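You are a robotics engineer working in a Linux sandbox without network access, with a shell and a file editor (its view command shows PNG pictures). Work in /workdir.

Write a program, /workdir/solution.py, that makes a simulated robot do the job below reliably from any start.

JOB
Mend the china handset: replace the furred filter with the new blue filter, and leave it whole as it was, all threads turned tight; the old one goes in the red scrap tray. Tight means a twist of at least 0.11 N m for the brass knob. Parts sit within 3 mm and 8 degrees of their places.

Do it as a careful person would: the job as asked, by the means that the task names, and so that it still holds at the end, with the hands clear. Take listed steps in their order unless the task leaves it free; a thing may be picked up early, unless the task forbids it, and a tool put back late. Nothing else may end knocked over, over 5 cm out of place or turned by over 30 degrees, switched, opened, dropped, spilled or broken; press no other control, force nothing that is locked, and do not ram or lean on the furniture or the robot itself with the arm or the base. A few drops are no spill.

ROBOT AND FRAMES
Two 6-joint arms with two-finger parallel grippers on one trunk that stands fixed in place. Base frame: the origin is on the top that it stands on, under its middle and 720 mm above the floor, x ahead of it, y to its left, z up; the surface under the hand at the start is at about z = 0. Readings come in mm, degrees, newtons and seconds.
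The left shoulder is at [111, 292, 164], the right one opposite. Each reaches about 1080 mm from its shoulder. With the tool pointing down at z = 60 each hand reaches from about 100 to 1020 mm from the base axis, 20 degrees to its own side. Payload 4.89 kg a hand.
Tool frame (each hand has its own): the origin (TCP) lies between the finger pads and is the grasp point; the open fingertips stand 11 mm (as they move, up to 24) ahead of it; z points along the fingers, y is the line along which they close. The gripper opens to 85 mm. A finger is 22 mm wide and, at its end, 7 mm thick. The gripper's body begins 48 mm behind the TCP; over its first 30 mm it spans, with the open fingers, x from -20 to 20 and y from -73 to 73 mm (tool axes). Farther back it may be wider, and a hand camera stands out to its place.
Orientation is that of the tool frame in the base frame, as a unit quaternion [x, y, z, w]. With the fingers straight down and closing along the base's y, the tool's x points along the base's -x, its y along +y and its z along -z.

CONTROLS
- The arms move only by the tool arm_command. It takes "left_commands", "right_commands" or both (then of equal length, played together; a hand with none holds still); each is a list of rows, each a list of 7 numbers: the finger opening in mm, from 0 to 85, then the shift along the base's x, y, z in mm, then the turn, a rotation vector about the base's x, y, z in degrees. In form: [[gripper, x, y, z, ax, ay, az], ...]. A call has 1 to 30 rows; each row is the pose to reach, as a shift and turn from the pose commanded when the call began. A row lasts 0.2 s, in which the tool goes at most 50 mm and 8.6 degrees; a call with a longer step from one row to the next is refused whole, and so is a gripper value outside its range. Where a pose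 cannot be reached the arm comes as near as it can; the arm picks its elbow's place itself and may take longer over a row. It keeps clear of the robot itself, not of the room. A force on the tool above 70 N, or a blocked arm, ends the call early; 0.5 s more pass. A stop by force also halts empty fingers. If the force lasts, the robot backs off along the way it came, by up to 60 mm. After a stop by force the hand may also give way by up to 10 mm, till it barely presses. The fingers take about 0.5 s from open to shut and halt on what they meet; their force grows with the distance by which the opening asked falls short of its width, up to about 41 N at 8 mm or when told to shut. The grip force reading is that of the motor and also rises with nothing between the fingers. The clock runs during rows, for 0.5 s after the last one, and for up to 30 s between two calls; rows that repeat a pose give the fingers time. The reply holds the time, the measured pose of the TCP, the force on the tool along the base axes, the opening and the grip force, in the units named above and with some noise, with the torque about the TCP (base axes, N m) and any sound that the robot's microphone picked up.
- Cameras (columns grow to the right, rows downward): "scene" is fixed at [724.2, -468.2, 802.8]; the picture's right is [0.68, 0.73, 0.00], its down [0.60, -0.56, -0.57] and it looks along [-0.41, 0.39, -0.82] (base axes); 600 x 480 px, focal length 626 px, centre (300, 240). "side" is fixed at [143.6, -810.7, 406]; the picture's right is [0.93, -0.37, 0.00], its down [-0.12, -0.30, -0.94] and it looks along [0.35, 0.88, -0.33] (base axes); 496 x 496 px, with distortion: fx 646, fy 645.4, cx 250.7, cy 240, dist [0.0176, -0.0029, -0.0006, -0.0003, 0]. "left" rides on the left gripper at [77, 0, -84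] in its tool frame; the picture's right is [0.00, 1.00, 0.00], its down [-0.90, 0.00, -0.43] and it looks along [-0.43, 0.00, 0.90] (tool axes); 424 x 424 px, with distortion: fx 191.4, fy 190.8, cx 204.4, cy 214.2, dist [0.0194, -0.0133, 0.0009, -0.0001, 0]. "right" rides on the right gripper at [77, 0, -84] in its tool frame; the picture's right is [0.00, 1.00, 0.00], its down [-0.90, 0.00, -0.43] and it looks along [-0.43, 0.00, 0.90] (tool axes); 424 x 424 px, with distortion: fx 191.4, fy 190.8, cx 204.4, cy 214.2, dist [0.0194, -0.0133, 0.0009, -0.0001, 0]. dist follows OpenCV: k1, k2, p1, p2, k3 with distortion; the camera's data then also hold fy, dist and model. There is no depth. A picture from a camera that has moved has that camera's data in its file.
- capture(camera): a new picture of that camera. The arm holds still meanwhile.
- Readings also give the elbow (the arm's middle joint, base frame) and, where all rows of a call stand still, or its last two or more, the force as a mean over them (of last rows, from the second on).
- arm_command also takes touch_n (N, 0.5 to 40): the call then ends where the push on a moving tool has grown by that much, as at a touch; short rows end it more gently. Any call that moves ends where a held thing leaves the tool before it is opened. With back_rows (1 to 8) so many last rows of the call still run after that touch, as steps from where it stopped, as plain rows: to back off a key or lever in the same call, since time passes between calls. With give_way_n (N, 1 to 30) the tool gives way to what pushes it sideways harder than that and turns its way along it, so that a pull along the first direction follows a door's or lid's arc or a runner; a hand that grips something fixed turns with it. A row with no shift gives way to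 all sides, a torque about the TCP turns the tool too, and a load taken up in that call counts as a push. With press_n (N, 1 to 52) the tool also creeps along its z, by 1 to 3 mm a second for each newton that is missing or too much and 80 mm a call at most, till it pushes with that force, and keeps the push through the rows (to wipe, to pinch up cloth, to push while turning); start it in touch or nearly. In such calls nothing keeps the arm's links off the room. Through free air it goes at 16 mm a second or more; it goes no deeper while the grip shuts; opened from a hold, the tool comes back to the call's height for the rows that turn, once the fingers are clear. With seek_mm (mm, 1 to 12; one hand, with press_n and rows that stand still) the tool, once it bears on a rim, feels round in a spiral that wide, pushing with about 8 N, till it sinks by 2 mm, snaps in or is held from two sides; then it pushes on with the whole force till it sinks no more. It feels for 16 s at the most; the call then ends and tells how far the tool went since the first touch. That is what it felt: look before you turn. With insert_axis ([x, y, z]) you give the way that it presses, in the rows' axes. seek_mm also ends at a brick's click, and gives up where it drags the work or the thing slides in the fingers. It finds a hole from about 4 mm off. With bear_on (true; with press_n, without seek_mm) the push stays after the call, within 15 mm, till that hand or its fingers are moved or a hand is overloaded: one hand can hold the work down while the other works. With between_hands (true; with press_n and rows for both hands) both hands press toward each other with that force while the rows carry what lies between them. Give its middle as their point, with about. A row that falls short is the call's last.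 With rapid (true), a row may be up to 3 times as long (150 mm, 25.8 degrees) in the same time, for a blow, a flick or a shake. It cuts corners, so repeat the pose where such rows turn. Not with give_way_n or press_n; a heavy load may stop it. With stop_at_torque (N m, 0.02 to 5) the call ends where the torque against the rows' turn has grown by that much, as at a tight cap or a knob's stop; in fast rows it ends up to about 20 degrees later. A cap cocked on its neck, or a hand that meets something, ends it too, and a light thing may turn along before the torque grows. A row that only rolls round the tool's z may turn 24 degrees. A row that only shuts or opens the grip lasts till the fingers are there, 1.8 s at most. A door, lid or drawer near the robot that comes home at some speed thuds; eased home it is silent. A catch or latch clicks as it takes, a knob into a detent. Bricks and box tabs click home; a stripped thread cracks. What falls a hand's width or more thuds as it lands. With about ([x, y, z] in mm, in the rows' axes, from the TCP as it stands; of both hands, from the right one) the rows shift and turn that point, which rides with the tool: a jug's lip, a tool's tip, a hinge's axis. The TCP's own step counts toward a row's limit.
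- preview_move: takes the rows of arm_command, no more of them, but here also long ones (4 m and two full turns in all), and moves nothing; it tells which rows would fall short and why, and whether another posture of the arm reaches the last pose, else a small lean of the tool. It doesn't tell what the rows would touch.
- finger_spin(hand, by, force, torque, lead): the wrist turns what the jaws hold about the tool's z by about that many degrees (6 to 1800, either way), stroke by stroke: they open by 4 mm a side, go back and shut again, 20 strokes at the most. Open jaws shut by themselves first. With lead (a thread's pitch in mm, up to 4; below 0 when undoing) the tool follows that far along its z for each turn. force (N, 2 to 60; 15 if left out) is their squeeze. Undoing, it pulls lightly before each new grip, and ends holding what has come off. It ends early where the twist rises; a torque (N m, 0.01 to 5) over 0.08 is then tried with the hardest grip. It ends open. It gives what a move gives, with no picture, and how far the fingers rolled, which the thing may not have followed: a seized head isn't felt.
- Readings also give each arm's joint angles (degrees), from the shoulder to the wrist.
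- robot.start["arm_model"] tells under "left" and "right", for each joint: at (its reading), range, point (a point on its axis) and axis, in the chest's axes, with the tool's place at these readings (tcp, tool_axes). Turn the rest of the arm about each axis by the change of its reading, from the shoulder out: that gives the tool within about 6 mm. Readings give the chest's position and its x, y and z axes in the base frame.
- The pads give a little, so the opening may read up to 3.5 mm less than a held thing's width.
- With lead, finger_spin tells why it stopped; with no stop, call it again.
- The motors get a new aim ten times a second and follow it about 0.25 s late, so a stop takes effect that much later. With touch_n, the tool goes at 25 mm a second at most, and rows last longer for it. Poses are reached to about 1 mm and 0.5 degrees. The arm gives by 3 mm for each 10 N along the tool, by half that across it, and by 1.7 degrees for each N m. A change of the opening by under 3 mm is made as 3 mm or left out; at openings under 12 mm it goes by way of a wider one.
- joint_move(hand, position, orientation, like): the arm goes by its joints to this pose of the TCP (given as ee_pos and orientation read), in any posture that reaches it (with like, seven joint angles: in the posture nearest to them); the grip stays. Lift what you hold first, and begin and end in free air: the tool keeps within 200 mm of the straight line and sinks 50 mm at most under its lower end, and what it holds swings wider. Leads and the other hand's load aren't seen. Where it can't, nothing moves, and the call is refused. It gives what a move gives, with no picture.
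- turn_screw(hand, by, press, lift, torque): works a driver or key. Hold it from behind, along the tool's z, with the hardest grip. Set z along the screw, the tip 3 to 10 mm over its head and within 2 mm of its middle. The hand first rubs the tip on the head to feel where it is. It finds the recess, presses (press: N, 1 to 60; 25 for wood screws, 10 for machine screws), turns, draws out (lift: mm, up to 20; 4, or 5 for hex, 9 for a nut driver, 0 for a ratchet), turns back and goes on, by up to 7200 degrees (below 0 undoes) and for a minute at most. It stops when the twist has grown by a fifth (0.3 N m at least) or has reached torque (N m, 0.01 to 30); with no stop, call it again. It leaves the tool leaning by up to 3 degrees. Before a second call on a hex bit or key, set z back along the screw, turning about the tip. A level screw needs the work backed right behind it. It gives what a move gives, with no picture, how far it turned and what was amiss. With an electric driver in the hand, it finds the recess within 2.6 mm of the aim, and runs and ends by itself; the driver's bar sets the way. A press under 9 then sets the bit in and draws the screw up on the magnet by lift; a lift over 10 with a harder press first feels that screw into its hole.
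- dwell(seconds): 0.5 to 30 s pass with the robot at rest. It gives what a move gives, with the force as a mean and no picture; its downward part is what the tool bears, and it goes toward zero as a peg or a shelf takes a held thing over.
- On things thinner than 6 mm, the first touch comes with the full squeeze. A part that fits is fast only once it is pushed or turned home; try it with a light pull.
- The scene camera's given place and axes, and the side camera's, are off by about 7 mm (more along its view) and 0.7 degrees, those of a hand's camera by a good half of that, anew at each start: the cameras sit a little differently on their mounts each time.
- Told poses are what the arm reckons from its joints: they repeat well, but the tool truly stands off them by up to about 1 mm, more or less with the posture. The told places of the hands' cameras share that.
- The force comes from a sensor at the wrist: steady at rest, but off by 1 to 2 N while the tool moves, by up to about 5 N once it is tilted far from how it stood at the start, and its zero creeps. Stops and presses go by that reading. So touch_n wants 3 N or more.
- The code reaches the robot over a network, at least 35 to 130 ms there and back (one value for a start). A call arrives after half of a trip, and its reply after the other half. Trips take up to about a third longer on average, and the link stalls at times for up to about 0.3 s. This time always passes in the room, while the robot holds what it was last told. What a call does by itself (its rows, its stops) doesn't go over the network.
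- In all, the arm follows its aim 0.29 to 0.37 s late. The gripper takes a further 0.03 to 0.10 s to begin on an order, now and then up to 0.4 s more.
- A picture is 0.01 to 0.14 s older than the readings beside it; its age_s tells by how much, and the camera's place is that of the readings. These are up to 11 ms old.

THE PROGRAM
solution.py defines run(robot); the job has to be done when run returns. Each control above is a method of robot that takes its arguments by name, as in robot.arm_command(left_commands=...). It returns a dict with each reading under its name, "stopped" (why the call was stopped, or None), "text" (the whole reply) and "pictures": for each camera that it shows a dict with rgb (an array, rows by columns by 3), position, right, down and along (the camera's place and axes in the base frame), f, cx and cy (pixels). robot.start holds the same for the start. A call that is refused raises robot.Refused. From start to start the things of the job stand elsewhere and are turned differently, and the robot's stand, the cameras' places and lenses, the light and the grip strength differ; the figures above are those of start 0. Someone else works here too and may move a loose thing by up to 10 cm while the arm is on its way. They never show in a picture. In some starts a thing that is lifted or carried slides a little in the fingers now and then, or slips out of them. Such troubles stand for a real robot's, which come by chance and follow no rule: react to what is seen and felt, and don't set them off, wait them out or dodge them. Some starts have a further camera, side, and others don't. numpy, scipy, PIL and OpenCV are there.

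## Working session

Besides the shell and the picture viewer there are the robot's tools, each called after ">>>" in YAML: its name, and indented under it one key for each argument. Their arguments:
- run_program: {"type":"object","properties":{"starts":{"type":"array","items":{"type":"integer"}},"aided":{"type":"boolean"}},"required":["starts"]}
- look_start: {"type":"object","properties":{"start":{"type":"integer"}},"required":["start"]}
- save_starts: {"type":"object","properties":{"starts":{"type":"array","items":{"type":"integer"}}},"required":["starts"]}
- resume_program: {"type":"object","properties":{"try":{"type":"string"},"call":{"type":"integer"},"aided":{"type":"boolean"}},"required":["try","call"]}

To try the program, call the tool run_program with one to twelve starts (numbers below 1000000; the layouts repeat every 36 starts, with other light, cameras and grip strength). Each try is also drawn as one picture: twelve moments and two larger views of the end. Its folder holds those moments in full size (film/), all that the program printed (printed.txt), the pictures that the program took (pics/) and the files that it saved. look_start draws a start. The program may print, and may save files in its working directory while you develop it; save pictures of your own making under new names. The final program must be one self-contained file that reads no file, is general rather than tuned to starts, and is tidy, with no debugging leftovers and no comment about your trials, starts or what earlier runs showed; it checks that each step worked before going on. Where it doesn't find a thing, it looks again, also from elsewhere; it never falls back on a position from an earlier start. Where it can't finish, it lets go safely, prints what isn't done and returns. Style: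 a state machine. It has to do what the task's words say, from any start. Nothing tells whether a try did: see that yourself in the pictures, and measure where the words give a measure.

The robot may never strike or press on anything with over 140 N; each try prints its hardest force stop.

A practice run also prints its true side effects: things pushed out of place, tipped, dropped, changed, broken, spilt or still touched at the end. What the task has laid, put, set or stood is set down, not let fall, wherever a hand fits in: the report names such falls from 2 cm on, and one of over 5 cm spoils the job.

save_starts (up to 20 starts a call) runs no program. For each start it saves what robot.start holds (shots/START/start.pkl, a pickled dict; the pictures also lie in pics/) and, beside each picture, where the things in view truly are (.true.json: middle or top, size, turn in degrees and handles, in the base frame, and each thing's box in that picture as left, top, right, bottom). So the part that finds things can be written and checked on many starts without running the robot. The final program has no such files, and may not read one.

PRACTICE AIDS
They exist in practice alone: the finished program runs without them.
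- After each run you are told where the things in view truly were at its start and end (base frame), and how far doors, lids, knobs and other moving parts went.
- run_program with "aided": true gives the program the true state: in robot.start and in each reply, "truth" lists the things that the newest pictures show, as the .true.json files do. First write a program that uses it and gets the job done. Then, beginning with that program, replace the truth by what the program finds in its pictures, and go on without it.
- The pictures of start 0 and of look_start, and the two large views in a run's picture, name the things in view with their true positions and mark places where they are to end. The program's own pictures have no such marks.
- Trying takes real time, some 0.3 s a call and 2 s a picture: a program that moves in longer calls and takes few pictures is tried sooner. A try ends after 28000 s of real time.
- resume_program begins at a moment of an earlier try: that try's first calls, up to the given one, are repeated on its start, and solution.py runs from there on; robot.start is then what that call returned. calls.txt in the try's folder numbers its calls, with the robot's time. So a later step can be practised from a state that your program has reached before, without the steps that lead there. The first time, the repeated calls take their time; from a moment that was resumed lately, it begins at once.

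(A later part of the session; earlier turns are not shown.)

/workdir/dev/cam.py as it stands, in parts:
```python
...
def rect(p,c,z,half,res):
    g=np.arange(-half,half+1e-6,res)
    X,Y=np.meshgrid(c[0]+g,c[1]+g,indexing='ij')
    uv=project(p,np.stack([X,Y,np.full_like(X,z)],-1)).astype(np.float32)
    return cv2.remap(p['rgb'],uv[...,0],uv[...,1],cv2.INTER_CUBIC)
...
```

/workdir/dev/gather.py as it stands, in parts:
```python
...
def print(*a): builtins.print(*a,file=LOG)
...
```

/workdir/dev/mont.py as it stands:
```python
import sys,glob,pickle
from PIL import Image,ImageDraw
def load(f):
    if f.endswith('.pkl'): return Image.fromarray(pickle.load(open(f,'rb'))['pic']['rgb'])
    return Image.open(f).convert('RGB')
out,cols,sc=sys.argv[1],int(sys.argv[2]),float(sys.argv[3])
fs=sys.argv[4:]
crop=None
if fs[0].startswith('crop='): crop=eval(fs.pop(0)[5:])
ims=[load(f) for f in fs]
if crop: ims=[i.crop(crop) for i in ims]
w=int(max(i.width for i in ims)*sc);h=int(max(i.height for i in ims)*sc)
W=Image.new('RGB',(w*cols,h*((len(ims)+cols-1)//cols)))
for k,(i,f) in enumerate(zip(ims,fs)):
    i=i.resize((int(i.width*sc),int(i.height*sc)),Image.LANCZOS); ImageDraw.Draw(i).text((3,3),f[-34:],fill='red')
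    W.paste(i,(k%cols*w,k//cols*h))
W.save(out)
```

>>> run_program:
  starts: [14,36,40,43,47,55,58,64,69,101]
  aided: true

```text
start 14: the program ran to its end; ended at 623 s after 255 calls; force stops 0; side effects: none; picture: runs/015_start14/film.png
truly, at the start (base frame, mm): china handset body middle [298.0, -30.0, 33.0], turned -90.0 degrees; blue filter middle [290.0, 256.0, 9.0], turned 157.0 degrees; spray rose middle [298.0, 42.0, 42.0], turned -90.0 degrees; brass knob middle [298.0, 42.0, 64.0], turned -90.0 degrees; scrap top [334.0, -339.0, 4.0], turned -124.0 degrees; cleaning sponge middle [650.0, 130.0, 277.0]; tile sponge middle [650.0, 10.0, 277.0]; bathroom cleaner spray middle [661.0, 250.0, 374.0], turned -180.0 degrees; bathroom cleaner trigger middle [693.0, 250.0, 437.0], turned to -0.0 degrees (shut 0.0, open 22.0); handset leaflet middle [580.0, -334.0, 133.0], turned -96.0 degrees; glass cleaner spray middle [661.0, 380.0, 374.0], turned -180.0 degrees; glass cleaner trigger middle [693.0, 380.0, 437.0], turned to -0.0 degrees (shut 0.0, open 22.0); red scrap tray middle [334.0, -339.0, 8.0], turned -124.0 degrees; white spares tray middle [321.0, 212.0, 8.0], turned -91.0 degrees
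truly, at the end (base frame, mm): china handset body middle [297.0, -31.0, 33.0], turned -90.0 degrees; blue filter middle [298.0, 41.0, 31.0], turned -157.0 degrees; spray rose middle [297.0, 41.0, 42.0], turned -90.0 degrees; brass knob middle [297.0, 41.0, 64.0], turned -96.0 degrees; furred filter middle [354.0, -333.0, 9.0], turned -90.0 degrees; scrap top [334.0, -339.0, 4.0], turned -124.0 degrees; glass cleaner spray middle [661.0, 380.0, 374.0], turned -180.0 degrees; red scrap tray middle [334.0, -339.0, 8.0], turned -124.0 degrees; handset leaflet middle [580.0, -334.0, 133.0], turned -96.0 degrees; bathroom cleaner spray middle [661.0, 250.0, 374.0], turned -180.0 degrees; glass cleaner trigger middle [693.0, 380.0, 437.0], turned to -0.0 degrees (shut 0.0, open 22.0); white spares tray middle [321.0, 212.0, 8.0], turned -91.0 degrees; bathroom cleaner trigger middle [693.0, 250.0, 437.0], turned to -0.0 degrees (shut 0.0, open 22.0); cleaning sponge middle [650.0, 130.0, 277.0]; guest towel middle [631.0, 783.0, 341.0], its own corners [[643.0, 646.0, 218.0], [656.0, 917.0, 226.0], [622.0, 915.0, 224.0], [614.0, 650.0, 228.0]], 12% lying open
truly, parts that move: bathroom cleaner trigger turns from 0 (shut) to 22 (open) degrees: -0 at the start, -0 to -0 on the way, -0 at the end; glass cleaner trigger turns from 0 (shut) to 22 (open) degrees: -0 at the start, -0 to -0 on the way, -0 at the end

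start 36: the program ran to its end; ended at 618 s after 254 calls; force stops 0; side effects: none; picture: runs/015_start36/film.png
truly, at the start (base frame, mm): china handset body middle [298.0, 70.0, 33.0], turned -90.0 degrees; blue filter middle [288.0, 397.0, 9.0], turned 180.0 degrees; spray rose middle [298.0, 142.0, 42.0], turned -90.0 degrees; brass knob middle [298.0, 142.0, 64.0], turned -90.0 degrees; scrap top [305.0, -176.0, 4.0], turned -110.0 degrees; bathroom cleaner spray middle [661.0, 350.0, 374.0], turned -180.0 degrees; cleaning sponge middle [650.0, 230.0, 277.0]; glass cleaner spray middle [661.0, 480.0, 374.0], turned -180.0 degrees; tile sponge middle [650.0, 110.0, 277.0]; glass cleaner trigger middle [693.0, 480.0, 437.0], turned to -0.0 degrees (shut 0.0, open 22.0); white spares tray middle [303.0, 352.0, 8.0], turned -95.0 degrees; handset leaflet middle [622.0, -180.0, 133.0], turned -90.0 degrees; red scrap tray middle [305.0, -176.0, 8.0], turned -110.0 degrees
truly, at the end (base frame, mm): china handset body middle [297.0, 71.0, 33.0], turned -90.0 degrees; blue filter middle [297.0, 143.0, 31.0], turned -95.0 degrees; spray rose middle [297.0, 143.0, 42.0], turned -90.0 degrees; brass knob middle [297.0, 143.0, 64.0], turned -97.0 degrees; furred filter middle [320.0, -162.0, 9.0], turned -90.0 degrees; scrap top [305.0, -176.0, 4.0], turned -110.0 degrees; glass cleaner spray middle [661.0, 480.0, 374.0], turned -180.0 degrees; bathroom cleaner spray middle [661.0, 350.0, 374.0], turned -180.0 degrees; white spares tray middle [303.0, 352.0, 8.0], turned -95.0 degrees; red scrap tray middle [305.0, -176.0, 8.0], turned -110.0 degrees; cleaning sponge middle [650.0, 230.0, 277.0]; glass cleaner trigger middle [693.0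, 480.0, 437.0], turned to -0.0 degrees (shut 0.0, open 22.0); handset leaflet middle [622.0, -180.0, 133.0], turned -90.0 degrees; tile sponge middle [650.0, 110.0, 277.0]
truly, parts that move: glass cleaner trigger turns from 0 (shut) to 22 (open) degrees: -0 at the start, -0 to -0 on the way, -0 at the end

start 40: the program ran to its end; ended at 623 s after 242 calls; force stops 0; side effects: none; picture: runs/015_start40/film.png
truly, at the start (base frame, mm): china handset body middle [198.0, -130.0, 33.0], turned -90.0 degrees; blue filter middle [146.0, 157.0, 5.0], turned 165.0 degrees; spray rose middle [198.0, -58.0, 42.0], turned -90.0 degrees; brass knob middle [198.0, -58.0, 64.0], turned -90.0 degrees; scrap top [248.0, -433.0, 4.0], turned -97.0 degrees; tile sponge middle [550.0, -90.0, 277.0]; cleaning sponge middle [550.0, 30.0, 277.0]; bathroom cleaner spray middle [561.0, 150.0, 374.0], turned -180.0 degrees; handset leaflet middle [485.0, -403.0, 133.0], turned -88.0 degrees; white spares tray middle [255.0, 135.0, 8.0], turned -90.0 degrees; red scrap tray middle [248.0, -433.0, 8.0], turned -97.0 degrees
truly, at the end (base frame, mm): china handset body middle [195.0, -130.0, 33.0], turned -88.0 degrees; spray rose middle [193.0, -58.0, 42.0], turned -90.0 degrees; brass knob middle [192.0, -58.0, 64.0], turned -96.0 degrees; furred filter middle [269.0, -435.0, 9.0], turned -92.0 degrees; scrap top [248.0, -433.0, 4.0], turned -97.0 degrees; handset leaflet middle [485.0, -403.0, 133.0], turned -88.0 degrees; tile sponge middle [550.0, -90.0, 277.0]; red scrap tray middle [248.0, -433.0, 8.0], turned -97.0 degrees; cleaning sponge middle [550.0, 30.0, 277.0]; white spares tray middle [255.0, 135.0, 8.0], turned -90.0 degrees

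start 43: the program ran to its end; ended at 603 s after 243 calls; force stops 0; side effects: none; picture: runs/015_start43/film.png
truly, at the start (base frame, mm): china handset body middle [198.0, -130.0, 33.0], turned -90.0 degrees; blue filter middle [199.0, 194.0, 9.0], turned -114.0 degrees; spray rose middle [198.0, -58.0, 42.0], turned -90.0 degrees; brass knob middle [198.0, -58.0, 64.0], turned -90.0 degrees; scrap top [209.0, -424.0, 4.0], turned -111.0 degrees; cleaning sponge middle [550.0, 30.0, 277.0]; tile sponge middle [550.0, -90.0, 277.0]; bathroom cleaner spray middle [561.0, 150.0, 374.0], turned -180.0 degrees; handset leaflet middle [484.0, -413.0, 133.0], turned -84.0 degrees; red scrap tray middle [209.0, -424.0, 8.0], turned -111.0 degrees
truly, at the end (base frame, mm): china handset body middle [194.0, -128.0, 33.0], turned -88.0 degrees; spray rose middle [191.0, -57.0, 42.0], turned -93.0 degrees; brass knob middle [192.0, -57.0, 64.0], turned -87.0 degrees; furred filter middle [229.0, -424.0, 9.0], turned -72.0 degrees; scrap top [209.0, -424.0, 4.0], turned -111.0 degrees; handset leaflet middle [484.0, -413.0, 133.0], turned -84.0 degrees; tile sponge middle [550.0, -90.0, 277.0]; bathroom cleaner spray middle [561.0, 150.0, 374.0], turned -180.0 degrees; red scrap tray middle [209.0, -424.0, 8.0], turned -111.0 degrees; cleaning sponge middle [550.0, 30.0, 277.0]; white spares tray middle [199.0, 194.0, 8.0], turned -114.0 degrees

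start 47: the program ran to its end; ended at 639 s after 257 calls; force stops 0; side effects: none; picture: runs/015_start47/film.png
truly, at the start (base frame, mm): china handset body middle [248.0, -80.0, 33.0], turned -90.0 degrees; blue filter middle [287.0, 211.0, 9.0], turned 28.0 degrees; spray rose middle [248.0, -8.0, 42.0], turned -90.0 degrees; brass knob middle [248.0, -8.0, 64.0], turned -90.0 degrees; scrap top [305.0, -351.0, 4.0], turned -76.0 degrees; cleaning sponge middle [600.0, 80.0, 277.0]; bathroom cleaner spray middle [611.0, 200.0, 374.0], turned -180.0 degrees; tile sponge middle [600.0, -40.0, 277.0]; glass cleaner spray middle [611.0, 330.0, 374.0], turned -180.0 degrees; handset leaflet middle [531.0, -398.0, 133.0], turned -81.0 degrees; red scrap tray middle [305.0, -351.0, 8.0], turned -76.0 degrees
truly, at the end (base frame, mm): china handset body middle [247.0, -79.0, 33.0], turned -90.0 degrees; spray rose middle [246.0, -7.0, 42.0], turned -90.0 degrees; brass knob middle [247.0, -7.0, 64.0], turned -96.0 degrees; furred filter middle [325.0, -346.0, 9.0], turned -90.0 degrees; scrap top [305.0, -351.0, 4.0], turned -76.0 degrees; handset leaflet middle [531.0, -398.0, 133.0], turned -81.0 degrees; red scrap tray middle [305.0, -351.0, 8.0], turned -76.0 degrees; bathroom cleaner spray middle [611.0, 200.0, 374.0], turned -180.0 degrees; white spares tray middle [300.0, 258.0, 8.0], turned -80.0 degrees; tile sponge middle [600.0, -40.0, 277.0]

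start 55: the program ran to its end; ended at 612 s after 239 calls; force stops 0; side effects: none; picture: runs/015_start55/film.png
truly, at the start (base frame, mm): china handset body middle [248.0, -80.0, 33.0], turned -90.0 degrees; blue filter middle [189.0, 159.0, 5.0], turned 174.0 degrees; spray rose middle [248.0, -8.0, 42.0], turned -90.0 degrees; brass knob middle [248.0, -8.0, 64.0], turned -90.0 degrees; scrap top [281.0, -319.0, 4.0], turned -90.0 degrees; cleaning sponge middle [600.0, 80.0, 277.0]; bathroom cleaner spray middle [611.0, 200.0, 374.0], turned -180.0 degrees; tile sponge middle [600.0, -40.0, 277.0]; bathroom cleaner trigger middle [643.0, 200.0, 437.0], turned to -0.0 degrees (shut 0.0, open 22.0); glass cleaner spray middle [611.0, 330.0, 374.0], turned -180.0 degrees; glass cleaner trigger middle [643.0, 330.0, 437.0], turned to -0.0 degrees (shut 0.0, open 22.0); handset leaflet middle [526.0, -383.0, 133.0], turned -93.0 degrees; white spares tray middle [307.0, 229.0, 8.0], turned -108.0 degrees
truly, at the end (base frame, mm): china handset body middle [247.0, -79.0, 33.0], turned -90.0 degrees; spray rose middle [246.0, -8.0, 42.0], turned -90.0 degrees; brass knob middle [246.0, -7.0, 64.0], turned -99.0 degrees; furred filter middle [299.0, -311.0, 9.0], turned -95.0 degrees; scrap top [281.0, -319.0, 4.0], turned -90.0 degrees; glass cleaner spray middle [611.0, 330.0, 374.0], turned -180.0 degrees; handset leaflet middle [526.0, -383.0, 133.0], turned -93.0 degrees; red scrap tray middle [281.0, -319.0, 8.0], turned -90.0 degrees; glass cleaner trigger middle [643.0, 330.0, 437.0], turned to -0.0 degrees (shut 0.0, open 22.0); bathroom cleaner spray middle [611.0, 200.0, 374.0], turned -180.0 degrees; white spares tray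 middle [307.0, 229.0, 8.0], turned -108.0 degrees; bathroom cleaner trigger middle [643.0, 200.0, 437.0], turned to -0.0 degrees (shut 0.0, open 22.0); guest towel middle [581.0, 733.0, 341.0], its own corners [[593.0, 596.0, 218.0], [606.0, 867.0, 226.0], [572.0, 865.0, 224.0], [564.0, 600.0, 228.0]], 12% lying open; tile sponge middle [600.0, -40.0, 277.0]; cleaning sponge middle [600.0, 80.0, 277.0]
truly, parts that move: bathroom cleaner trigger turns from 0 (shut) to 22 (open) degrees: -0 at the start, -0 to -0 on the way, -0 at the end; glass cleaner trigger turns from 0 (shut) to 22 (open) degrees: -0 at the start, -0 to -0 on the way, -0 at the end

start 58: the program ran to its end; ended at 666 s after 260 calls; force stops 2, the hardest at 74 N; side effects: none; picture: runs/015_start58/film.png
truly, at the start (base frame, mm): china handset body middle [298.0, -30.0, 33.0], turned -90.0 degrees; blue filter middle [251.0, 282.0, 5.0], turned 144.0 degrees; spray rose middle [298.0, 42.0, 42.0], turned -90.0 degrees; brass knob middle [298.0, 42.0, 64.0], turned -90.0 degrees; scrap top [287.0, -277.0, 4.0], turned -110.0 degrees; cleaning sponge middle [650.0, 130.0, 277.0]; bathroom cleaner spray middle [661.0, 250.0, 374.0], turned -180.0 degrees; tile sponge middle [650.0, 10.0, 277.0]; glass cleaner spray middle [661.0, 380.0, 374.0], turned -180.0 degrees; handset leaflet middle [579.0, -325.0, 133.0], turned -100.0 degrees; white spares tray middle [357.0, 206.0, 8.0], turned -84.0 degrees
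truly, at the end (base frame, mm): china handset body middle [296.0, -28.0, 33.0], turned -89.0 degrees; blue filter middle [296.0, 44.0, 31.0], turned 157.0 degrees; spray rose middle [296.0, 43.0, 42.0], turned -90.0 degrees; brass knob middle [295.0, 43.0, 64.0], turned -105.0 degrees; furred filter middle [303.0, -266.0, 9.0], turned -101.0 degrees; scrap top [287.0, -277.0, 4.0], turned -110.0 degrees; glass cleaner spray middle [661.0, 380.0, 374.0], turned -180.0 degrees; red scrap tray middle [287.0, -277.0, 8.0], turned -110.0 degrees; handset leaflet middle [579.0, -325.0, 133.0], turned -100.0 degrees; bathroom cleaner spray middle [661.0, 250.0, 374.0], turned -180.0 degrees; white spares tray middle [357.0, 206.0, 8.0], turned -84.0 degrees; cleaning sponge middle [650.0, 130.0, 277.0]; guest towel middle [631.0, 783.0, 341.0], its own corners [[643.0, 646.0, 218.0], [656.0, 917.0, 226.0], [622.0, 915.0, 224.0], [614.0, 650.0, 228.0]], 12% lying open

start 64: the program ran to its end; ended at 635 s after 243 calls; force stops 0; side effects: none; picture: runs/015_start64/film.png
truly, at the start (base frame, mm): china handset body middle [248.0, -80.0, 33.0], turned -90.0 degrees; blue filter middle [199.0, 178.0, 5.0], turned 165.0 degrees; spray rose middle [248.0, -8.0, 42.0], turned -90.0 degrees; brass knob middle [248.0, -8.0, 64.0], turned -90.0 degrees; scrap top [253.0, -397.0, 4.0], turned -106.0 degrees; tile sponge middle [600.0, -40.0, 277.0]; cleaning sponge middle [600.0, 80.0, 277.0]; bathroom cleaner spray middle [611.0, 200.0, 374.0], turned -180.0 degrees; handset leaflet middle [529.0, -384.0, 133.0], turned -85.0 degrees; red scrap tray middle [253.0, -397.0, 8.0], turned -106.0 degrees
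truly, at the end (base frame, mm): china handset body middle [248.0, -80.0, 33.0], turned -90.0 degrees; spray rose middle [248.0, -8.0, 42.0], turned -90.0 degrees; brass knob middle [248.0, -8.0, 64.0], turned -95.0 degrees; furred filter middle [272.0, -395.0, 9.0], turned -83.0 degrees; scrap top [253.0, -397.0, 4.0], turned -106.0 degrees; handset leaflet middle [529.0, -384.0, 133.0], turned -85.0 degrees; red scrap tray middle [253.0, -397.0, 8.0], turned -106.0 degrees; tile sponge middle [600.0, -40.0, 277.0]; white spares tray middle [286.0, 185.0, 8.0], turned -69.0 degrees

start 69: the program ran to its end; ended at 591 s after 242 calls; force stops 0; side effects: none; picture: runs/015_start69/film.png
truly, at the start (base frame, mm): china handset body middle [198.0, -130.0, 33.0], turned -90.0 degrees; blue filter middle [238.0, 147.0, 9.0], turned 160.0 degrees; spray rose middle [198.0, -58.0, 42.0], turned -90.0 degrees; brass knob middle [198.0, -58.0, 64.0], turned -90.0 degrees; scrap top [200.0, -398.0, 4.0], turned -87.0 degrees; tile sponge middle [550.0, -90.0, 277.0]; cleaning sponge middle [550.0, 30.0, 277.0]; bathroom cleaner spray middle [561.0, 150.0, 374.0], turned -180.0 degrees; handset leaflet middle [476.0, -417.0, 133.0], turned -99.0 degrees; glass cleaner spray middle [561.0, 280.0, 374.0], turned -180.0 degrees; red scrap tray middle [200.0, -398.0, 8.0], turned -87.0 degrees
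truly, at the end (base frame, mm): china handset body middle [196.0, -130.0, 33.0], turned -88.0 degrees; blue filter middle [194.0, -58.0, 31.0], turned 113.0 degrees; spray rose middle [194.0, -59.0, 42.0], turned -78.0 degrees; brass knob middle [194.0, -58.0, 64.0], turned -92.0 degrees; furred filter middle [218.0, -396.0, 9.0], turned -79.0 degrees; scrap top [200.0, -398.0, 4.0], turned -87.0 degrees; handset leaflet middle [476.0, -417.0, 133.0], turned -99.0 degrees; tile sponge middle [550.0, -90.0, 277.0]; bathroom cleaner spray middle [561.0, 150.0, 374.0], turned -180.0 degrees; red scrap tray middle [200.0, -398.0, 8.0], turned -87.0 degrees; white spares tray middle [256.0, 184.0, 8.0], turned -124.0 degrees; cleaning sponge middle [550.0, 30.0, 277.0]

start 101: the program ran to its end; ended at 626 s after 249 calls; force stops 0; side effects: none; picture: runs/015_start101/film.png
truly, at the start (base frame, mm): china handset body middle [198.0, -130.0, 33.0], turned -90.0 degrees; blue filter middle [187.0, 144.0, 9.0], turned 61.0 degrees; spray rose middle [198.0, -58.0, 42.0], turned -90.0 degrees; brass knob middle [198.0, -58.0, 64.0], turned -90.0 degrees; scrap top [235.0, -449.0, 4.0], turned -82.0 degrees; tile sponge middle [550.0, -90.0, 277.0]; cleaning sponge middle [550.0, 30.0, 277.0]; bathroom cleaner spray middle [561.0, 150.0, 374.0], turned -180.0 degrees; handset leaflet middle [497.0, -417.0, 133.0], turned -83.0 degrees; red scrap tray middle [235.0, -449.0, 8.0], turned -82.0 degrees; white spares tray middle [206.0, 125.0, 8.0], turned -86.0 degrees
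truly, at the end (base frame, mm): china handset body middle [195.0, -129.0, 33.0], turned -88.0 degrees; blue filter middle [193.0, -57.0, 31.0], turned 68.0 degrees; spray rose middle [192.0, -57.0, 42.0], turned -91.0 degrees; brass knob middle [193.0, -57.0, 64.0], turned -43.0 degrees; furred filter middle [253.0, -451.0, 9.0], turned -98.0 degrees; scrap top [235.0, -449.0, 4.0], turned -82.0 degrees; handset leaflet middle [497.0, -417.0, 133.0], turned -83.0 degrees; tile sponge middle [550.0, -90.0, 277.0]; bathroom cleaner spray middle [561.0, 150.0, 374.0], turned -180.0 degrees; red scrap tray middle [235.0, -449.0, 8.0], turned -82.0 degrees; cleaning sponge middle [550.0, 30.0, 277.0]
```

```bash
cd /workdir; for s in 14 36 40 43 47 55 58 64 69 101; do echo "== $s"; grep -E "MOVED|LOST|TILTED|BLOCKED|seek|plan|hold out|^tight|^do |red lean" runs/015_start$s/log.txt | cut -c1-170; grep '   !' runs/015_start$s/log.txt | grep -v "force on the tool changed" | cut -c1-200; done
```

```text
== 14
hold out 0 depth 6
plan [-50.   0.   0.] 14 3.5 2.299576506531416
  MOVED look new [290. 256.   9.] [468. 107.   5.] -155.0
  MOVED look new [468. 107.   5.] [298.  42.  31.] -156.0
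do None 720.0 5 [297.6  41.4  86.2] 30.9 [-180.3   -0.5    0.3] 458.0
do None 720.0 5 [297.4  41.2  83. ] 30.9 [-180.3    0.1    0.8] 508.8
do the twist at the wrist rose to the torque asked for 686.0 6 [298.2  41.   81.9] 30.9 [-140.     0.1    0.8] 568.9
tight -0.05 [-0.1  0.1 -0. ] 30.017827353317386 11.250120181395932 [-0.6  0.7  0.3]
tight 0.14 [ 0.1 -0.   0.1] 11.250120181395932 10.668880074063456 [-0.6  0.7  0.3]
red lean 0
   ! left stopped in row 3 (left hand): the torque grew by the amount asked; the comm [297.5  41.2  83.5] [297.9  41.1  83.5] [0.8 1.7 0.1]
   ! left stopped in row 2 (left hand): the torque grew by the amount asked; the comm [297.4  41.2  83.5] [297.5  41.2  83.5] [-0.6  1.4  0.6]
== 36
hold out 0 depth 6
plan [-85.   19.9   1.7] 0 3.5 3.726285301240104
  MOVED look new [288. 397.   9.] [389. 293.   5.] -95.0
  MOVED look new [389. 293.   5.] [297. 143.  31.] -95.0
do None 720.0 5 [298.7 142.4  86.3] 30.8 [-179.8    0.1    0.6] 457.9
do None 720.0 5 [297.8 142.4  83.4] 30.8 [-180.     0.3   -0.1] 507.9
do the twist at the wrist rose to the torque asked for 665.0 6 [297.8 142.9  82.9] 30.4 [-119.3    0.1   -0.5] 567.4
tight -0.02 [-0.1 -0.  -0.1] 30.2689500441106 15.62836171223898 [0.8 0.1 0.3]
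tight 0.02 [-0.1 -0.  -0. ] 15.62836171223898 11.934075246781632 [0.8 0.1 0.3]
red lean 0
   ! left stopped in row 3 (left hand): the torque grew by the amount asked; the comm [298.  142.6  83.8] [297.8 142.9  83.6] [ 0.5 -0.3  0. ]
   ! left stopped in row 3 (left hand): the torque grew by the amount asked; the comm [298.  142.6  83.8] [297.9 142.6  83.8] [ 0.   0.2 -0.3]
== 40
hold out 15 depth 3.8
plan [0. 0. 0.] 0 6.5 38.0
  BLOCKED [194.2 -58.   87.2]
  seek None [197.6 -58.5  48.7] time: 338.9
  MOVED look new [146. 157.   5.] [195. -58.  31.] 159.0
  BLOCKED [195.8 -57.8  87.4]
  seek stopped in row 3 (left hand): it sank and bears again, or is held from two sides; the commanded pose is now the measured one [195.1 -57.2  58.6] time: 363.1
  BLOCKED [194.4 -58.3  86.7]
  seek stopped in row 3 (left hand): it sank and bears again, or is held from two sides; the commanded pose is now the measured one [194.5 -58.2  67.1] time: 385.2
do None 720.0 5 [193.  -58.4  86. ] 30.8 [-179.9    0.7    0.5] 464.7
do None 720.0 5 [192.3 -58.3  84.4] 30.8 [-180.5    1.1   -0.1] 513.1
do the twist at the wrist rose to the torque asked for 673.0 6 [192.6 -57.9  81.4] 29.9 [-117.6    1.1   -0.3] 570.0
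tight -0.01 [-0.1  0.  -0.1] 29.545447919038608 14.931948133663385 [-0.1 -0.4  1.6]
tight -0.04 [-0.  -0.1 -0.1] 14.931948133663385 13.667344687534552 [-0.1 -0.4  1.6]
red lean 11.79399093121748
   ! left stopped in row 3 (left hand): the torque grew by the amount asked; the comm [193.1 -57.9  83.5] [192.8 -57.9  83.5] [-0.3  0.8 -0.3]
   ! left stopped in row 2 (left hand): the torque grew by the amount asked; the comm [193.  -57.9  83.5] [193.  -57.9  83.5] [ 0.3 -0.1 -1. ]
== 43
hold out 15 depth 3.8
plan [0. 0. 0.] 0 6.5 29.638260451032565
  MOVED look new [199. 194.   9.] [194. -58.  31.] -113.0
  BLOCKED [193.3 -58.8  86.9]
  seek stopped in row 3 (left hand): it sank and bears again, or is held from two sides; the commanded pose is now the measured one [190.9 -56.1  67.2] time: 356.5
  MOVED look body [ 198. -130.   33.] [ 194. -128.   33.] -88.0
do None 720.0 5 [192.2 -56.3  85.7] 29.6 [-180.3   -0.6    0.5] 435.6
do None 720.0 5 [191.4 -56.9  83.4] 30.3 [-180.1    0.3    0.7] 483.4
do None 720.0 5 [191.2 -56.9  81.8] 30.0 [-180.7    0.7    1. ] 532.6
do the twist at the wrist rose to the torque asked for 9.0 2 [191.3 -56.8  83.3] 28.9 [-15.6   0.6   1.3] 554.1
tight -0.08 [ 0.2  0.1 -0.1] 30.12846788723394 26.349853214502048 [ 0.4 -0.8  0.9]
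tight 0.01 [ 0.2  0.  -0.2] 26.349853214502048 24.48571914500558 [ 0.4 -0.8  0.9]
red lean 20.778548560930588
   ! left stopped in row 3 (left hand): the torque grew by the amount asked; the comm [191.1 -56.6  84. ] [191.2 -56.7  83.7] [ 0.  -0.4 -0.4]
   ! left stopped in row 2 (left hand): the torque grew by the amount asked; the comm [191.1 -56.6  84. ] [191.1 -56.6  84. ] [-0.7 -0.1  0.3]
== 47
hold out 0 depth 6
plan [75. -0.  0.] 5 3.5 3.5872125584333006
  MOVED look new [287. 211.   9.] [397. 216.   5.] -47.0
  BLOCKED [248.6  -8.   87.7]
  seek stopped in row 3 (left hand): it sank and bears again, or is held from two sides; the commanded pose is now the measured one [245.9  -6.2  50.2] time: 347.0
  MOVED look new [397. 216.   5.] [246.  -6.  31.] -47.0
do None 720.0 5 [247.   -7.1  85.7] 30.8 [-180.5    0.5    0.5] 466.4
do None 720.0 5 [247.2  -6.9  83.7] 30.8 [-180.2    0.5    0.1] 516.3
do None 720.0 5 [246.8  -7.3  82.1] 30.8 [-179.8    0.5   -0.3] 567.2
do the twist at the wrist rose to the torque asked for 40.0 2 [246.7  -7.1  82.7] 29.9 [14.3  0.4 -0.3] 590.2
tight -0.04 [-0.1  0.1 -0.1] 29.796374508640042 15.514851572358074 [ 0.4 -1.8  0.7]
tight -0.04 [0.1 0.1 0. ] 15.51485157235807 14.250032697803597 [ 0.4 -1.8  0.7]
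red lean 0
   ! left stopped in row 3 (left hand): the torque grew by the amount asked; the comm [246.5  -7.   83.5] [246.7  -7.1  83.5] [-0.7 -0.2  2. ]
   ! left stopped in row 2 (left hand): the torque grew by the amount asked; the comm [246.5  -7.1  83.5] [246.6  -7.   83.5] [ 0.9 -0.7  1.2]
== 55
hold out 0 depth 6
plan [0. 0. 0.] 0 6.5 29.204943327582946
  MOVED look new [189. 159.   5.] [248.  -9.  31.] 174.0
  BLOCKED [248.1  -8.8  77.5]
  seek stopped in row 3 (left hand): it sank and bears again, or is held from two sides; the commanded pose is now the measured one [245.3  -6.1  66. ] time: 369.0
do None 720.0 5 [245.7  -7.1  85.6] 30.8 [-180.1   -0.3    0.2] 449.5
do None 720.0 5 [246.   -7.2  83.4] 30.8 [-180.1    0.2    0.3] 499.9
do the twist at the wrist rose to the torque asked for 670.0 6 [246.   -7.5  81.6] 30.0 [-118.9    0.4    0.6] 559.1
tight 0.01 [ 0.  -0.  -0.1] 29.907129506378997 11.021953910015629 [ 0.2 -0.3  0.3]
tight -0.05 [-0.  -0.1 -0. ] 11.021953910015629 6.766575234563453 [ 0.2 -0.3  0.3]
red lean 0
   ! left stopped in row 4 (left hand): the torque grew by the amount asked; the comm [245.8  -7.3  83.7] [245.9  -7.4  83.6] [-1.2  0.2  0.6]
   ! left stopped in row 3 (left hand): the torque grew by the amount asked; the comm [245.8  -7.3  83.7] [245.8  -7.3  83.7] [-0.7  0.9 -0.1]
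== 58
hold out 0 depth 6
plan [ 0.  0. 10.] 0 6.5 29.514478054772425
  MOVED look new [251. 282.   5.] [448. 287.   5.] 148.0
  BLOCKED [299.1  42.1  88. ]
  seek None [300.7  42.2  48.7] time: 363.9
  MOVED look new [448. 287.   5.] [299.  42.  31.] 157.0
  MOVED look green [461. 128.   5.] [542. 147.   5.]
  BLOCKED [300.7  41.5  87. ]
  seek stopped in row 3 (left hand): it sank and bears again, or is held from two sides; the commanded pose is now the measured one [299.4  41.2  58.4] time: 393.6
  BLOCKED [298.4  41.2  86.3]
  seek stopped in row 3 (left hand): it sank and bears again, or is held from two sides; the commanded pose is now the measured one [296.3  44.6  66.7] time: 420.8
do None 720.0 5 [295.9  43.6  85.8] 30.4 [-179.8   -0.5    0.5] 501.4
do None 720.0 5 [295.2  43.7  82.7] 29.2 [-179.7   -0.     0.6] 551.8
do the twist at the wrist rose to the torque asked for 672.0 6 [295.5  43.1  81.3] 29.2 [-122.1    0.     0.4] 612.8
tight 0.01 [ 0.2  0.1 -0.1] 30.017827353317372 29.183912403930833 [0.7 0.5 1. ]
tight 0.0 [ 0.3  0.  -0.1] 29.32374032420546 28.128073426291053 [0.7 0.5 1. ]
red lean 0
   ! left stopped in row 3 (left hand): the force on the tool passed its limit at 74  [543.2 146.3  84.9] [542.  147.   59.5] [-1.1 -0.6 -0.5]
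   ! left stopped in row 3 (left hand): the force on the tool passed its limit at 70  [543.3 146.8  77.3] [545.  148.   39.1] [-1.1 -0.7  0.2]
   ! left stopped in row 2 (left hand): the torque grew by the amount asked; the comm [295.3  43.4  83.4] [295.4  43.2  83.5] [ 0.  -0.2 -0.2]
   ! left stopped in row 2 (left hand): the torque grew by the amount asked; the comm [295.2  43.4  83.4] [295.2  43.4  83.4] [-0.1 -0.8  0.4]
== 64
hold out 0 depth 6
plan [15. -0.  0.] 0 6.5 9.02730722538712
  MOVED look new [199. 178.   5.] [248.  -8.  31.] 151.0
  MOVED look rose [388.  -7.  16.] [388. -67.  16.]
do None 720.0 5 [248.8  -8.1  86.2] 30.7 [-180.3    0.3    0.5] 457.0
do None 720.0 5 [248.8  -8.3  83. ] 30.7 [-180.1    0.9    0.1] 507.8
do None 720.0 5 [248.3  -8.4  81.5] 30.7 [-179.7    0.3   -0.1] 560.0
do the twist at the wrist rose to the torque asked for 37.0 2 [248.2  -8.4  83.4] 29.9 [18.8  0.7 -0. ] 583.0
tight -0.03 [ 0.1  0.  -0.1] 29.796374508640042 17.248457472675653 [-0.2 -0.1 -0.2]
tight -0.1 [ 0.1  0.1 -0. ] 17.24845747267565 16.211587163912068 [-0.2 -0.1 -0.2]
red lean 10.475237253438312
   ! left stopped in row 3 (left hand): the torque grew by the amount asked; the comm [248.1  -8.3  83.4] [248.2  -8.4  83.5] [ 0.1 -0.4  1.6]
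   ! left stopped in row 2 (left hand): the torque grew by the amount asked; the comm [248.   -8.2  83.4] [248.1  -8.3  83.4] [ 0.2 -0.3  1.5]
== 69
hold out 15 depth 3.8
plan [45. -0.  0.] 0 6.5 8.593114701510068
  MOVED look new [238. 147.   9.] [194. -57.  31.] 113.0
do None 720.0 5 [193.3 -58.3  86.2] 30.7 [-180.     0.5    0.1] 423.9
do None 720.0 5 [194.5 -58.2  83.3] 30.7 [-180.     0.7   -0.6] 471.8
do None 720.0 5 [194.3 -58.2  81.4] 30.5 [-180.8    0.2   -0.6] 521.6
do the twist at the wrist rose to the torque asked for 9.0 2 [194.1 -58.4  84. ] 29.3 [-22.8   0.6  -0.5] 542.4
tight 0.01 [ 0.1  0.1 -0.1] 30.017827353317372 19.45193135235293 [ 1.6 -0.6 -0.4]
tight 0.09 [ 0.   0.1 -0. ] 19.45193135235293 17.13517981149288 [ 1.6 -0.6 -0.4]
red lean 22.504476342302986
   ! left stopped in row 3 (left hand): the torque grew by the amount asked; the comm [194.  -58.1  83.9] [194.1 -58.4  83.6] [0.5 0.2 0.4]
   ! left stopped in row 2 (left hand): the torque grew by the amount asked; the comm [194.  -58.1  83.9] [194.  -58.1  83.9] [ 0.5 -0.1  0.1]
== 101
hold out 15 depth 3.8
plan [0. 0. 0.] 0 6.5 10.041283023385915
  MOVED look new [187. 144.   9.] [224. 105.   9.] 68.0
  MOVED look new [187. 144.   9.] [224. 105.   9.]
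plan [0. 0. 0.] 0 6.5 9.113475446870211
  MOVED look new [224. 105.   9.] [195. -58.  31.] 68.0
  BLOCKED [195.8 -58.8  88.9]
  seek stopped in row 3 (left hand): it sank and bears again, or is held from two sides; the commanded pose is now the measured one [192.5 -55.7  59. ] time: 356.3
do None 720.0 5 [193.4 -56.7  86. ] 29.5 [-180.2   -0.1    0.3] 456.3
do None 720.0 5 [193.  -56.5  83.2] 29.5 [-179.7    0.5    0.8] 505.6
do None 720.0 5 [192.7 -56.8  81.3] 30.2 [-179.9    0.9    0.5] 555.8
do the twist at the wrist rose to the torque asked for 0.0 2 [192.6 -56.8  84.4] 29.9 [-195.3    0.7    0.7] 569.1
tight 0.01 [-0.1 -0.  -0.1] 30.017827353317372 27.87802871931774 [ 0.9 -0.1  1.8]
tight -0.09 [-0.1 -0.  -0.1] 27.766836072617608 26.48760404867657 [ 0.9 -0.1  1.8]
red lean 14.277359968314581
   ! left stopped in row 2 (left hand): the torque grew by the amount asked; the comm [193.1 -56.7  83. ] [192.8 -56.8  83.3] [-0.3 -0.1 -0.3]
   ! left stopped in row 2 (left hand): the torque grew by the amount asked; the comm [193.1 -56.8  83. ] [193.1 -56.7  83. ] [-0.1  0.   0.3]
```

```bash
cd /workdir; python3 - <<'E'
import re,glob
for f in sorted(glob.glob('runs/015_*/log.txt')):
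    last=None
    for l in open(f):
        m=re.match(r'\s+held (\w+) (\w+) #(\d+) t=([\d.]+) \[(.*?)\] tilt (\d+) w ([\d.]+) ([\d.]+)',l)
        if not m: continue
        k,tag=m[1],m[2]; o=[float(x) for x in m[5].split()]; tilt=int(m[6])
        if tag in('grip','off'): last=(o,tilt); sq=m[8]; continue
        if max(abs(a-b) for a,b in zip(o,last[0]))>1.6 or abs(tilt-last[1])>1: print(f[5:16],k,tag,m[3],last,o,tilt,m[7],m[8]); last=(o,tilt)
    print(f,sq)
E
```

```text
015_start10 old over 80 ([-0.1, 0.1, 18.6], 0) [0.1, -0.2, 18.9] 15 43.9 39.6
015_start10 old low 81 ([0.1, -0.2, 18.9], 15) [0.7, -0.7, 18.2] 13 43.9 39.1
runs/015_start101/log.txt 39.5
015_start14 new over 43 ([14.5, -0.9, 19.1], 0) [14.9, -0.5, 19.6] 3 40.8 41.3
runs/015_start14/log.txt 42.5
runs/015_start36/log.txt 34.4
015_start40 old over 78 ([-0.9, 0.6, 18.8], 0) [-2.5, 0.6, 19.1] 12 44.0 36.9
015_start40 old low 79 ([-2.5, 0.6, 19.1], 12) [-2.3, -0.2, 18.5] 10 44.0 36.7
runs/015_start40/log.txt 36.8
015_start43 old over 78 ([-0.3, 0.5, 19.2], 0) [-1.9, -0.2, 19.9] 21 41.4 37.9
015_start43 old low 79 ([-1.9, -0.2, 19.9], 21) [-2.3, 0.1, 20.3] 18 41.4 37.3
runs/015_start43/log.txt 44.1
runs/015_start47/log.txt 38.4
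runs/015_start55/log.txt 33.3
015_start58 green aim 57 ([0.3, -0.1, 18.3], 0) [0.5, 0.7, 19.0] 4 46.7 37.9
015_start58 green seat 59 ([0.5, 0.7, 19.0], 4) [0.8, 0.7, 18.4] 1 46.7 38.0
runs/015_start58/log.txt 37.7
015_start64 old over 79 ([-0.1, -0.2, 18.4], 0) [-0.4, -0.4, 18.4] 10 44.1 32.5
015_start64 old low 80 ([-0.4, -0.4, 18.4], 10) [0.9, 0.0, 18.3] 7 44.1 32.6
runs/015_start64/log.txt 33.0
015_start69 new lift 42 ([-0.5, -0.5, 18.9], 0) [-0.9, 0.3, 21.1] 0 40.3 37.7
015_start69 old over 78 ([-0.1, 0.1, 18.3], 0) [0.0, -0.6, 18.4] 22 43.9 37.8
015_start69 old low 79 ([0.0, -0.6, 18.4], 22) [0.8, -0.4, 19.6] 20 43.9 37.6
runs/015_start69/log.txt 37.5
```

```bash
cd /workdir; python3 - <<'E'
import glob,pickle,re
for s in (14,36,40,43,47,55,58,64,69,101):
    d=f'runs/015_start{s}'
    out=[]
    for tag in('off_knob','put_knob','seat_knob','done'):
        f=glob.glob(f'{d}/*_{tag}.pkl')[0]; o=pickle.load(open(f,'rb')); T=o['T']
        out.append((tag,T['knob']['yaw'],T['knob']['tilt'],T['knob']['foot_top_z'],T['body']['tilt']))
    print(s,out); print('    ',[l.split('[')[0][-22:] for l in open(d+'/log.txt') if l.startswith('undo')])
E
grep -A8 "held knob seat" runs/015_start101/log.txt | cut -c1-200
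python3 dev/mont.py /tmp/m.png 4 1.5 'crop=(100,170,310,340)' runs/015_start69/{040,041,042,043}*.pkl runs/015_start58/{055,056,057,058}*.pkl runs/015_start14/{041,042,043,044}*.pkl runs/015_start36/{041,042,043,044}*.pkl
```

```text
14 [('off_knob', 19.0, 1, [68.0, 82.0], 0), ('put_knob', -91.0, 0, [0.0, 15.0], 0), ('seat_knob', -92.0, 0, [63.0, 78.0], 0), ('done', -96.0, 0, [57.0, 72.0], 0)]
     ['undo None -830.0 6 ', 'undo None -900.0 6 ', 's still held -540.0 4 ']
36 [('off_knob', 27.0, 1, [68.0, 83.0], 0), ('put_knob', -93.0, 0, [0.0, 15.0], 0), ('seat_knob', -93.0, 0, [63.0, 78.0], 0), ('done', -97.0, 0, [57.0, 72.0], 0)]
     ['undo None -840.0 6 ', 'undo None -900.0 6 ', 's still held -540.0 4 ']
40 [('off_knob', 1.0, 1, [68.0, 83.0], 0), ('put_knob', -89.0, 0, [0.0, 15.0], 0), ('seat_knob', -92.0, 0, [63.0, 78.0], 0), ('done', -96.0, 0, [57.0, 72.0], 0)]
     ['undo None -810.0 6 ', 'undo None -720.0 5 ', 's still held -720.0 5 ']
43 [('off_knob', 4.0, 1, [68.0, 83.0], 0), ('put_knob', -86.0, 0, [0.0, 15.0], 0), ('seat_knob', -85.0, 0, [63.0, 78.0], 0), ('done', -87.0, 0, [57.0, 72.0], 0)]
     ['undo None -810.0 6 ', 'undo None -900.0 6 ', 's still held -540.0 4 ']
47 [('off_knob', 9.0, 1, [69.0, 84.0], 0), ('put_knob', -91.0, 0, [0.0, 15.0], 0), ('seat_knob', -91.0, 0, [63.0, 78.0], 0), ('done', -96.0, 0, [57.0, 72.0], 0)]
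     ['undo None -820.0 6 ', 'undo None -900.0 6 ', 's still held -540.0 4 ']
55 [('off_knob', 5.0, 1, [68.0, 83.0], 0), ('put_knob', -95.0, 0, [0.0, 15.0], 0), ('seat_knob', -95.0, 0, [63.0, 78.0], 0), ('done', -99.0, 0, [57.0, 72.0], 0)]
     ['undo None -820.0 6 ', 'undo None -720.0 5 ', 's still held -720.0 5 ']
58 [('off_knob', 12.0, 1, [68.0, 83.0], 0), ('put_knob', -97.0, 0, [0.0, 15.0], 0), ('seat_knob', -102.0, 0, [63.0, 78.0], 0), ('done', -105.0, 0, [57.0, 72.0], 0)]
     ['undo None -830.0 6 ', 'undo None -720.0 5 ', 's still held -720.0 5 ']
64 [('off_knob', 8.0, 1, [68.0, 83.0], 0), ('put_knob', -92.0, 0, [0.0, 15.0], 0), ('seat_knob', -92.0, 0, [63.0, 78.0], 0), ('done', -95.0, 0, [57.0, 72.0], 0)]
     ['undo None -820.0 6 ', 'undo None -720.0 5 ', 's still held -720.0 5 ']
69 [('off_knob', 1.0, 1, [68.0, 83.0], 0), ('put_knob', -89.0, 0, [0.0, 15.0], 0), ('seat_knob', -87.0, 0, [63.0, 78.0], 0), ('done', -92.0, 0, [57.0, 72.0], 0)]
     ['undo None -810.0 6 ', 'undo None -900.0 6 ', 's still held -540.0 4 ']
101 [('off_knob', 53.0, 1, [68.0, 83.0], 0), ('put_knob', -37.0, 0, [0.0, 15.0], 0), ('seat_knob', -37.0, 0, [63.0, 78.0], 0), ('done', -43.0, 0, [57.0, 72.0], 0)]
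     ['undo None -990.0 7 ', 'undo None -900.0 6 ', 's still held -360.0 3 ']
  held knob seat #75 t=416.1 [-0.2 -0.3 18.4] tilt 0 w 19.4 39.4
[193. -57.  70.]
do None 720.0 5 [193.4 -56.7  86. ] 29.5 [-180.2   -0.1    0.3] 456.3
do None 720.0 5 [193.  -56.5  83.2] 29.5 [-179.7    0.5    0.8] 505.6
do None 720.0 5 [192.7 -56.8  81.3] 30.2 [-179.9    0.9    0.5] 555.8
do the twist at the wrist rose to the torque asked for 0.0 2 [192.6 -56.8  84.4] 29.9 [-195.3    0.7    0.7] 569.1
   ! left stopped in row 2 (left hand): the torque grew by the amount asked; the comm [193.1 -56.7  83. ] [192.8 -56.8  83.3] [-0.3 -0.1 -0.3]
tight 0.01 [-0.1 -0.  -0.1] 30.017827353317372 27.87802871931774 [ 0.9 -0.1  1.8]
   ! left stopped in row 2 (left hand): the torque grew by the amount asked; the comm [193.1 -56.8  83. ] [193.1 -56.7  83. ] [-0.1  0.   0.3]
```

View /tmp/m.png

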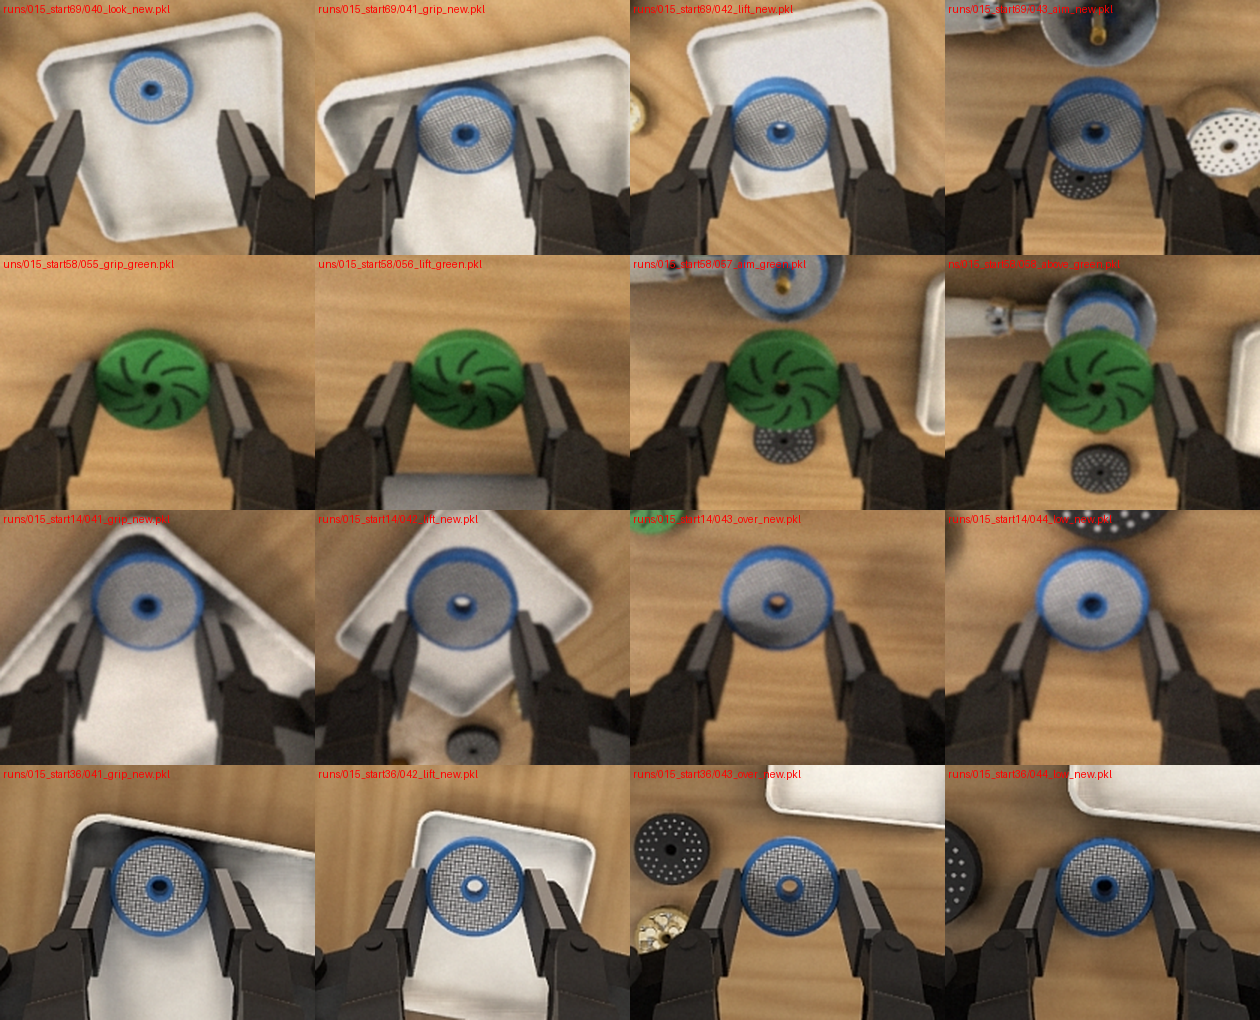

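```bash
cd /workdir; cat > dev/data.py <<'E'
import glob,pickle,re,numpy as np
def load(f): return pickle.load(open(f,'rb'))
def files(pat,runs='015_start*'): return sorted(glob.glob(f'/workdir/runs/{runs}/*_{pat}.pkl'))
E
python3 - <<'E'
import sys; sys.path.insert(0,'dev')
from data import *; from cam import *
from PIL import Image
rows=[]
for k in('knob','rose','black','green','old','new'):
    row=[]
    for s in (14,36,40,43,47,55,58,64,69,101):
        fs=files('look_'+k,f'015_start{s}'); o=load(fs[-1] if k in('old','knob') else fs[0]); t=o['T'][k]
        row.append(rect(o['pic'],t['centre'],t['foot_top_z'][1],36 if k!='knob' else 18,.58 if k!='knob' else .29)[:124,:124])
    rows.append(np.hstack(row))
for k in('knob','old'):
    row=[]
    for s in (14,36,40,43,47,55,58,64,69,101):
        o=load(files('look_'+k,f'015_start{s}')[0]); t=o['T'][k]
        row.append(rect(o['pic'],t['centre'],t['foot_top_z'][1],36 if k!='knob' else 18,.58 if k!='knob' else .29)[:124,:124])
    rows.append(np.hstack(row))
Image.fromarray(np.vstack(rows)).save('/tmp/m.png')
E
python3 dev/mont.py /tmp/m2.png 5 1.25 'crop=(105,130,305,310)' runs/015_start{36,43,47,64}/*_aim_{new,green,black,rose,knob}.pkl
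```

```text
(no output)
```

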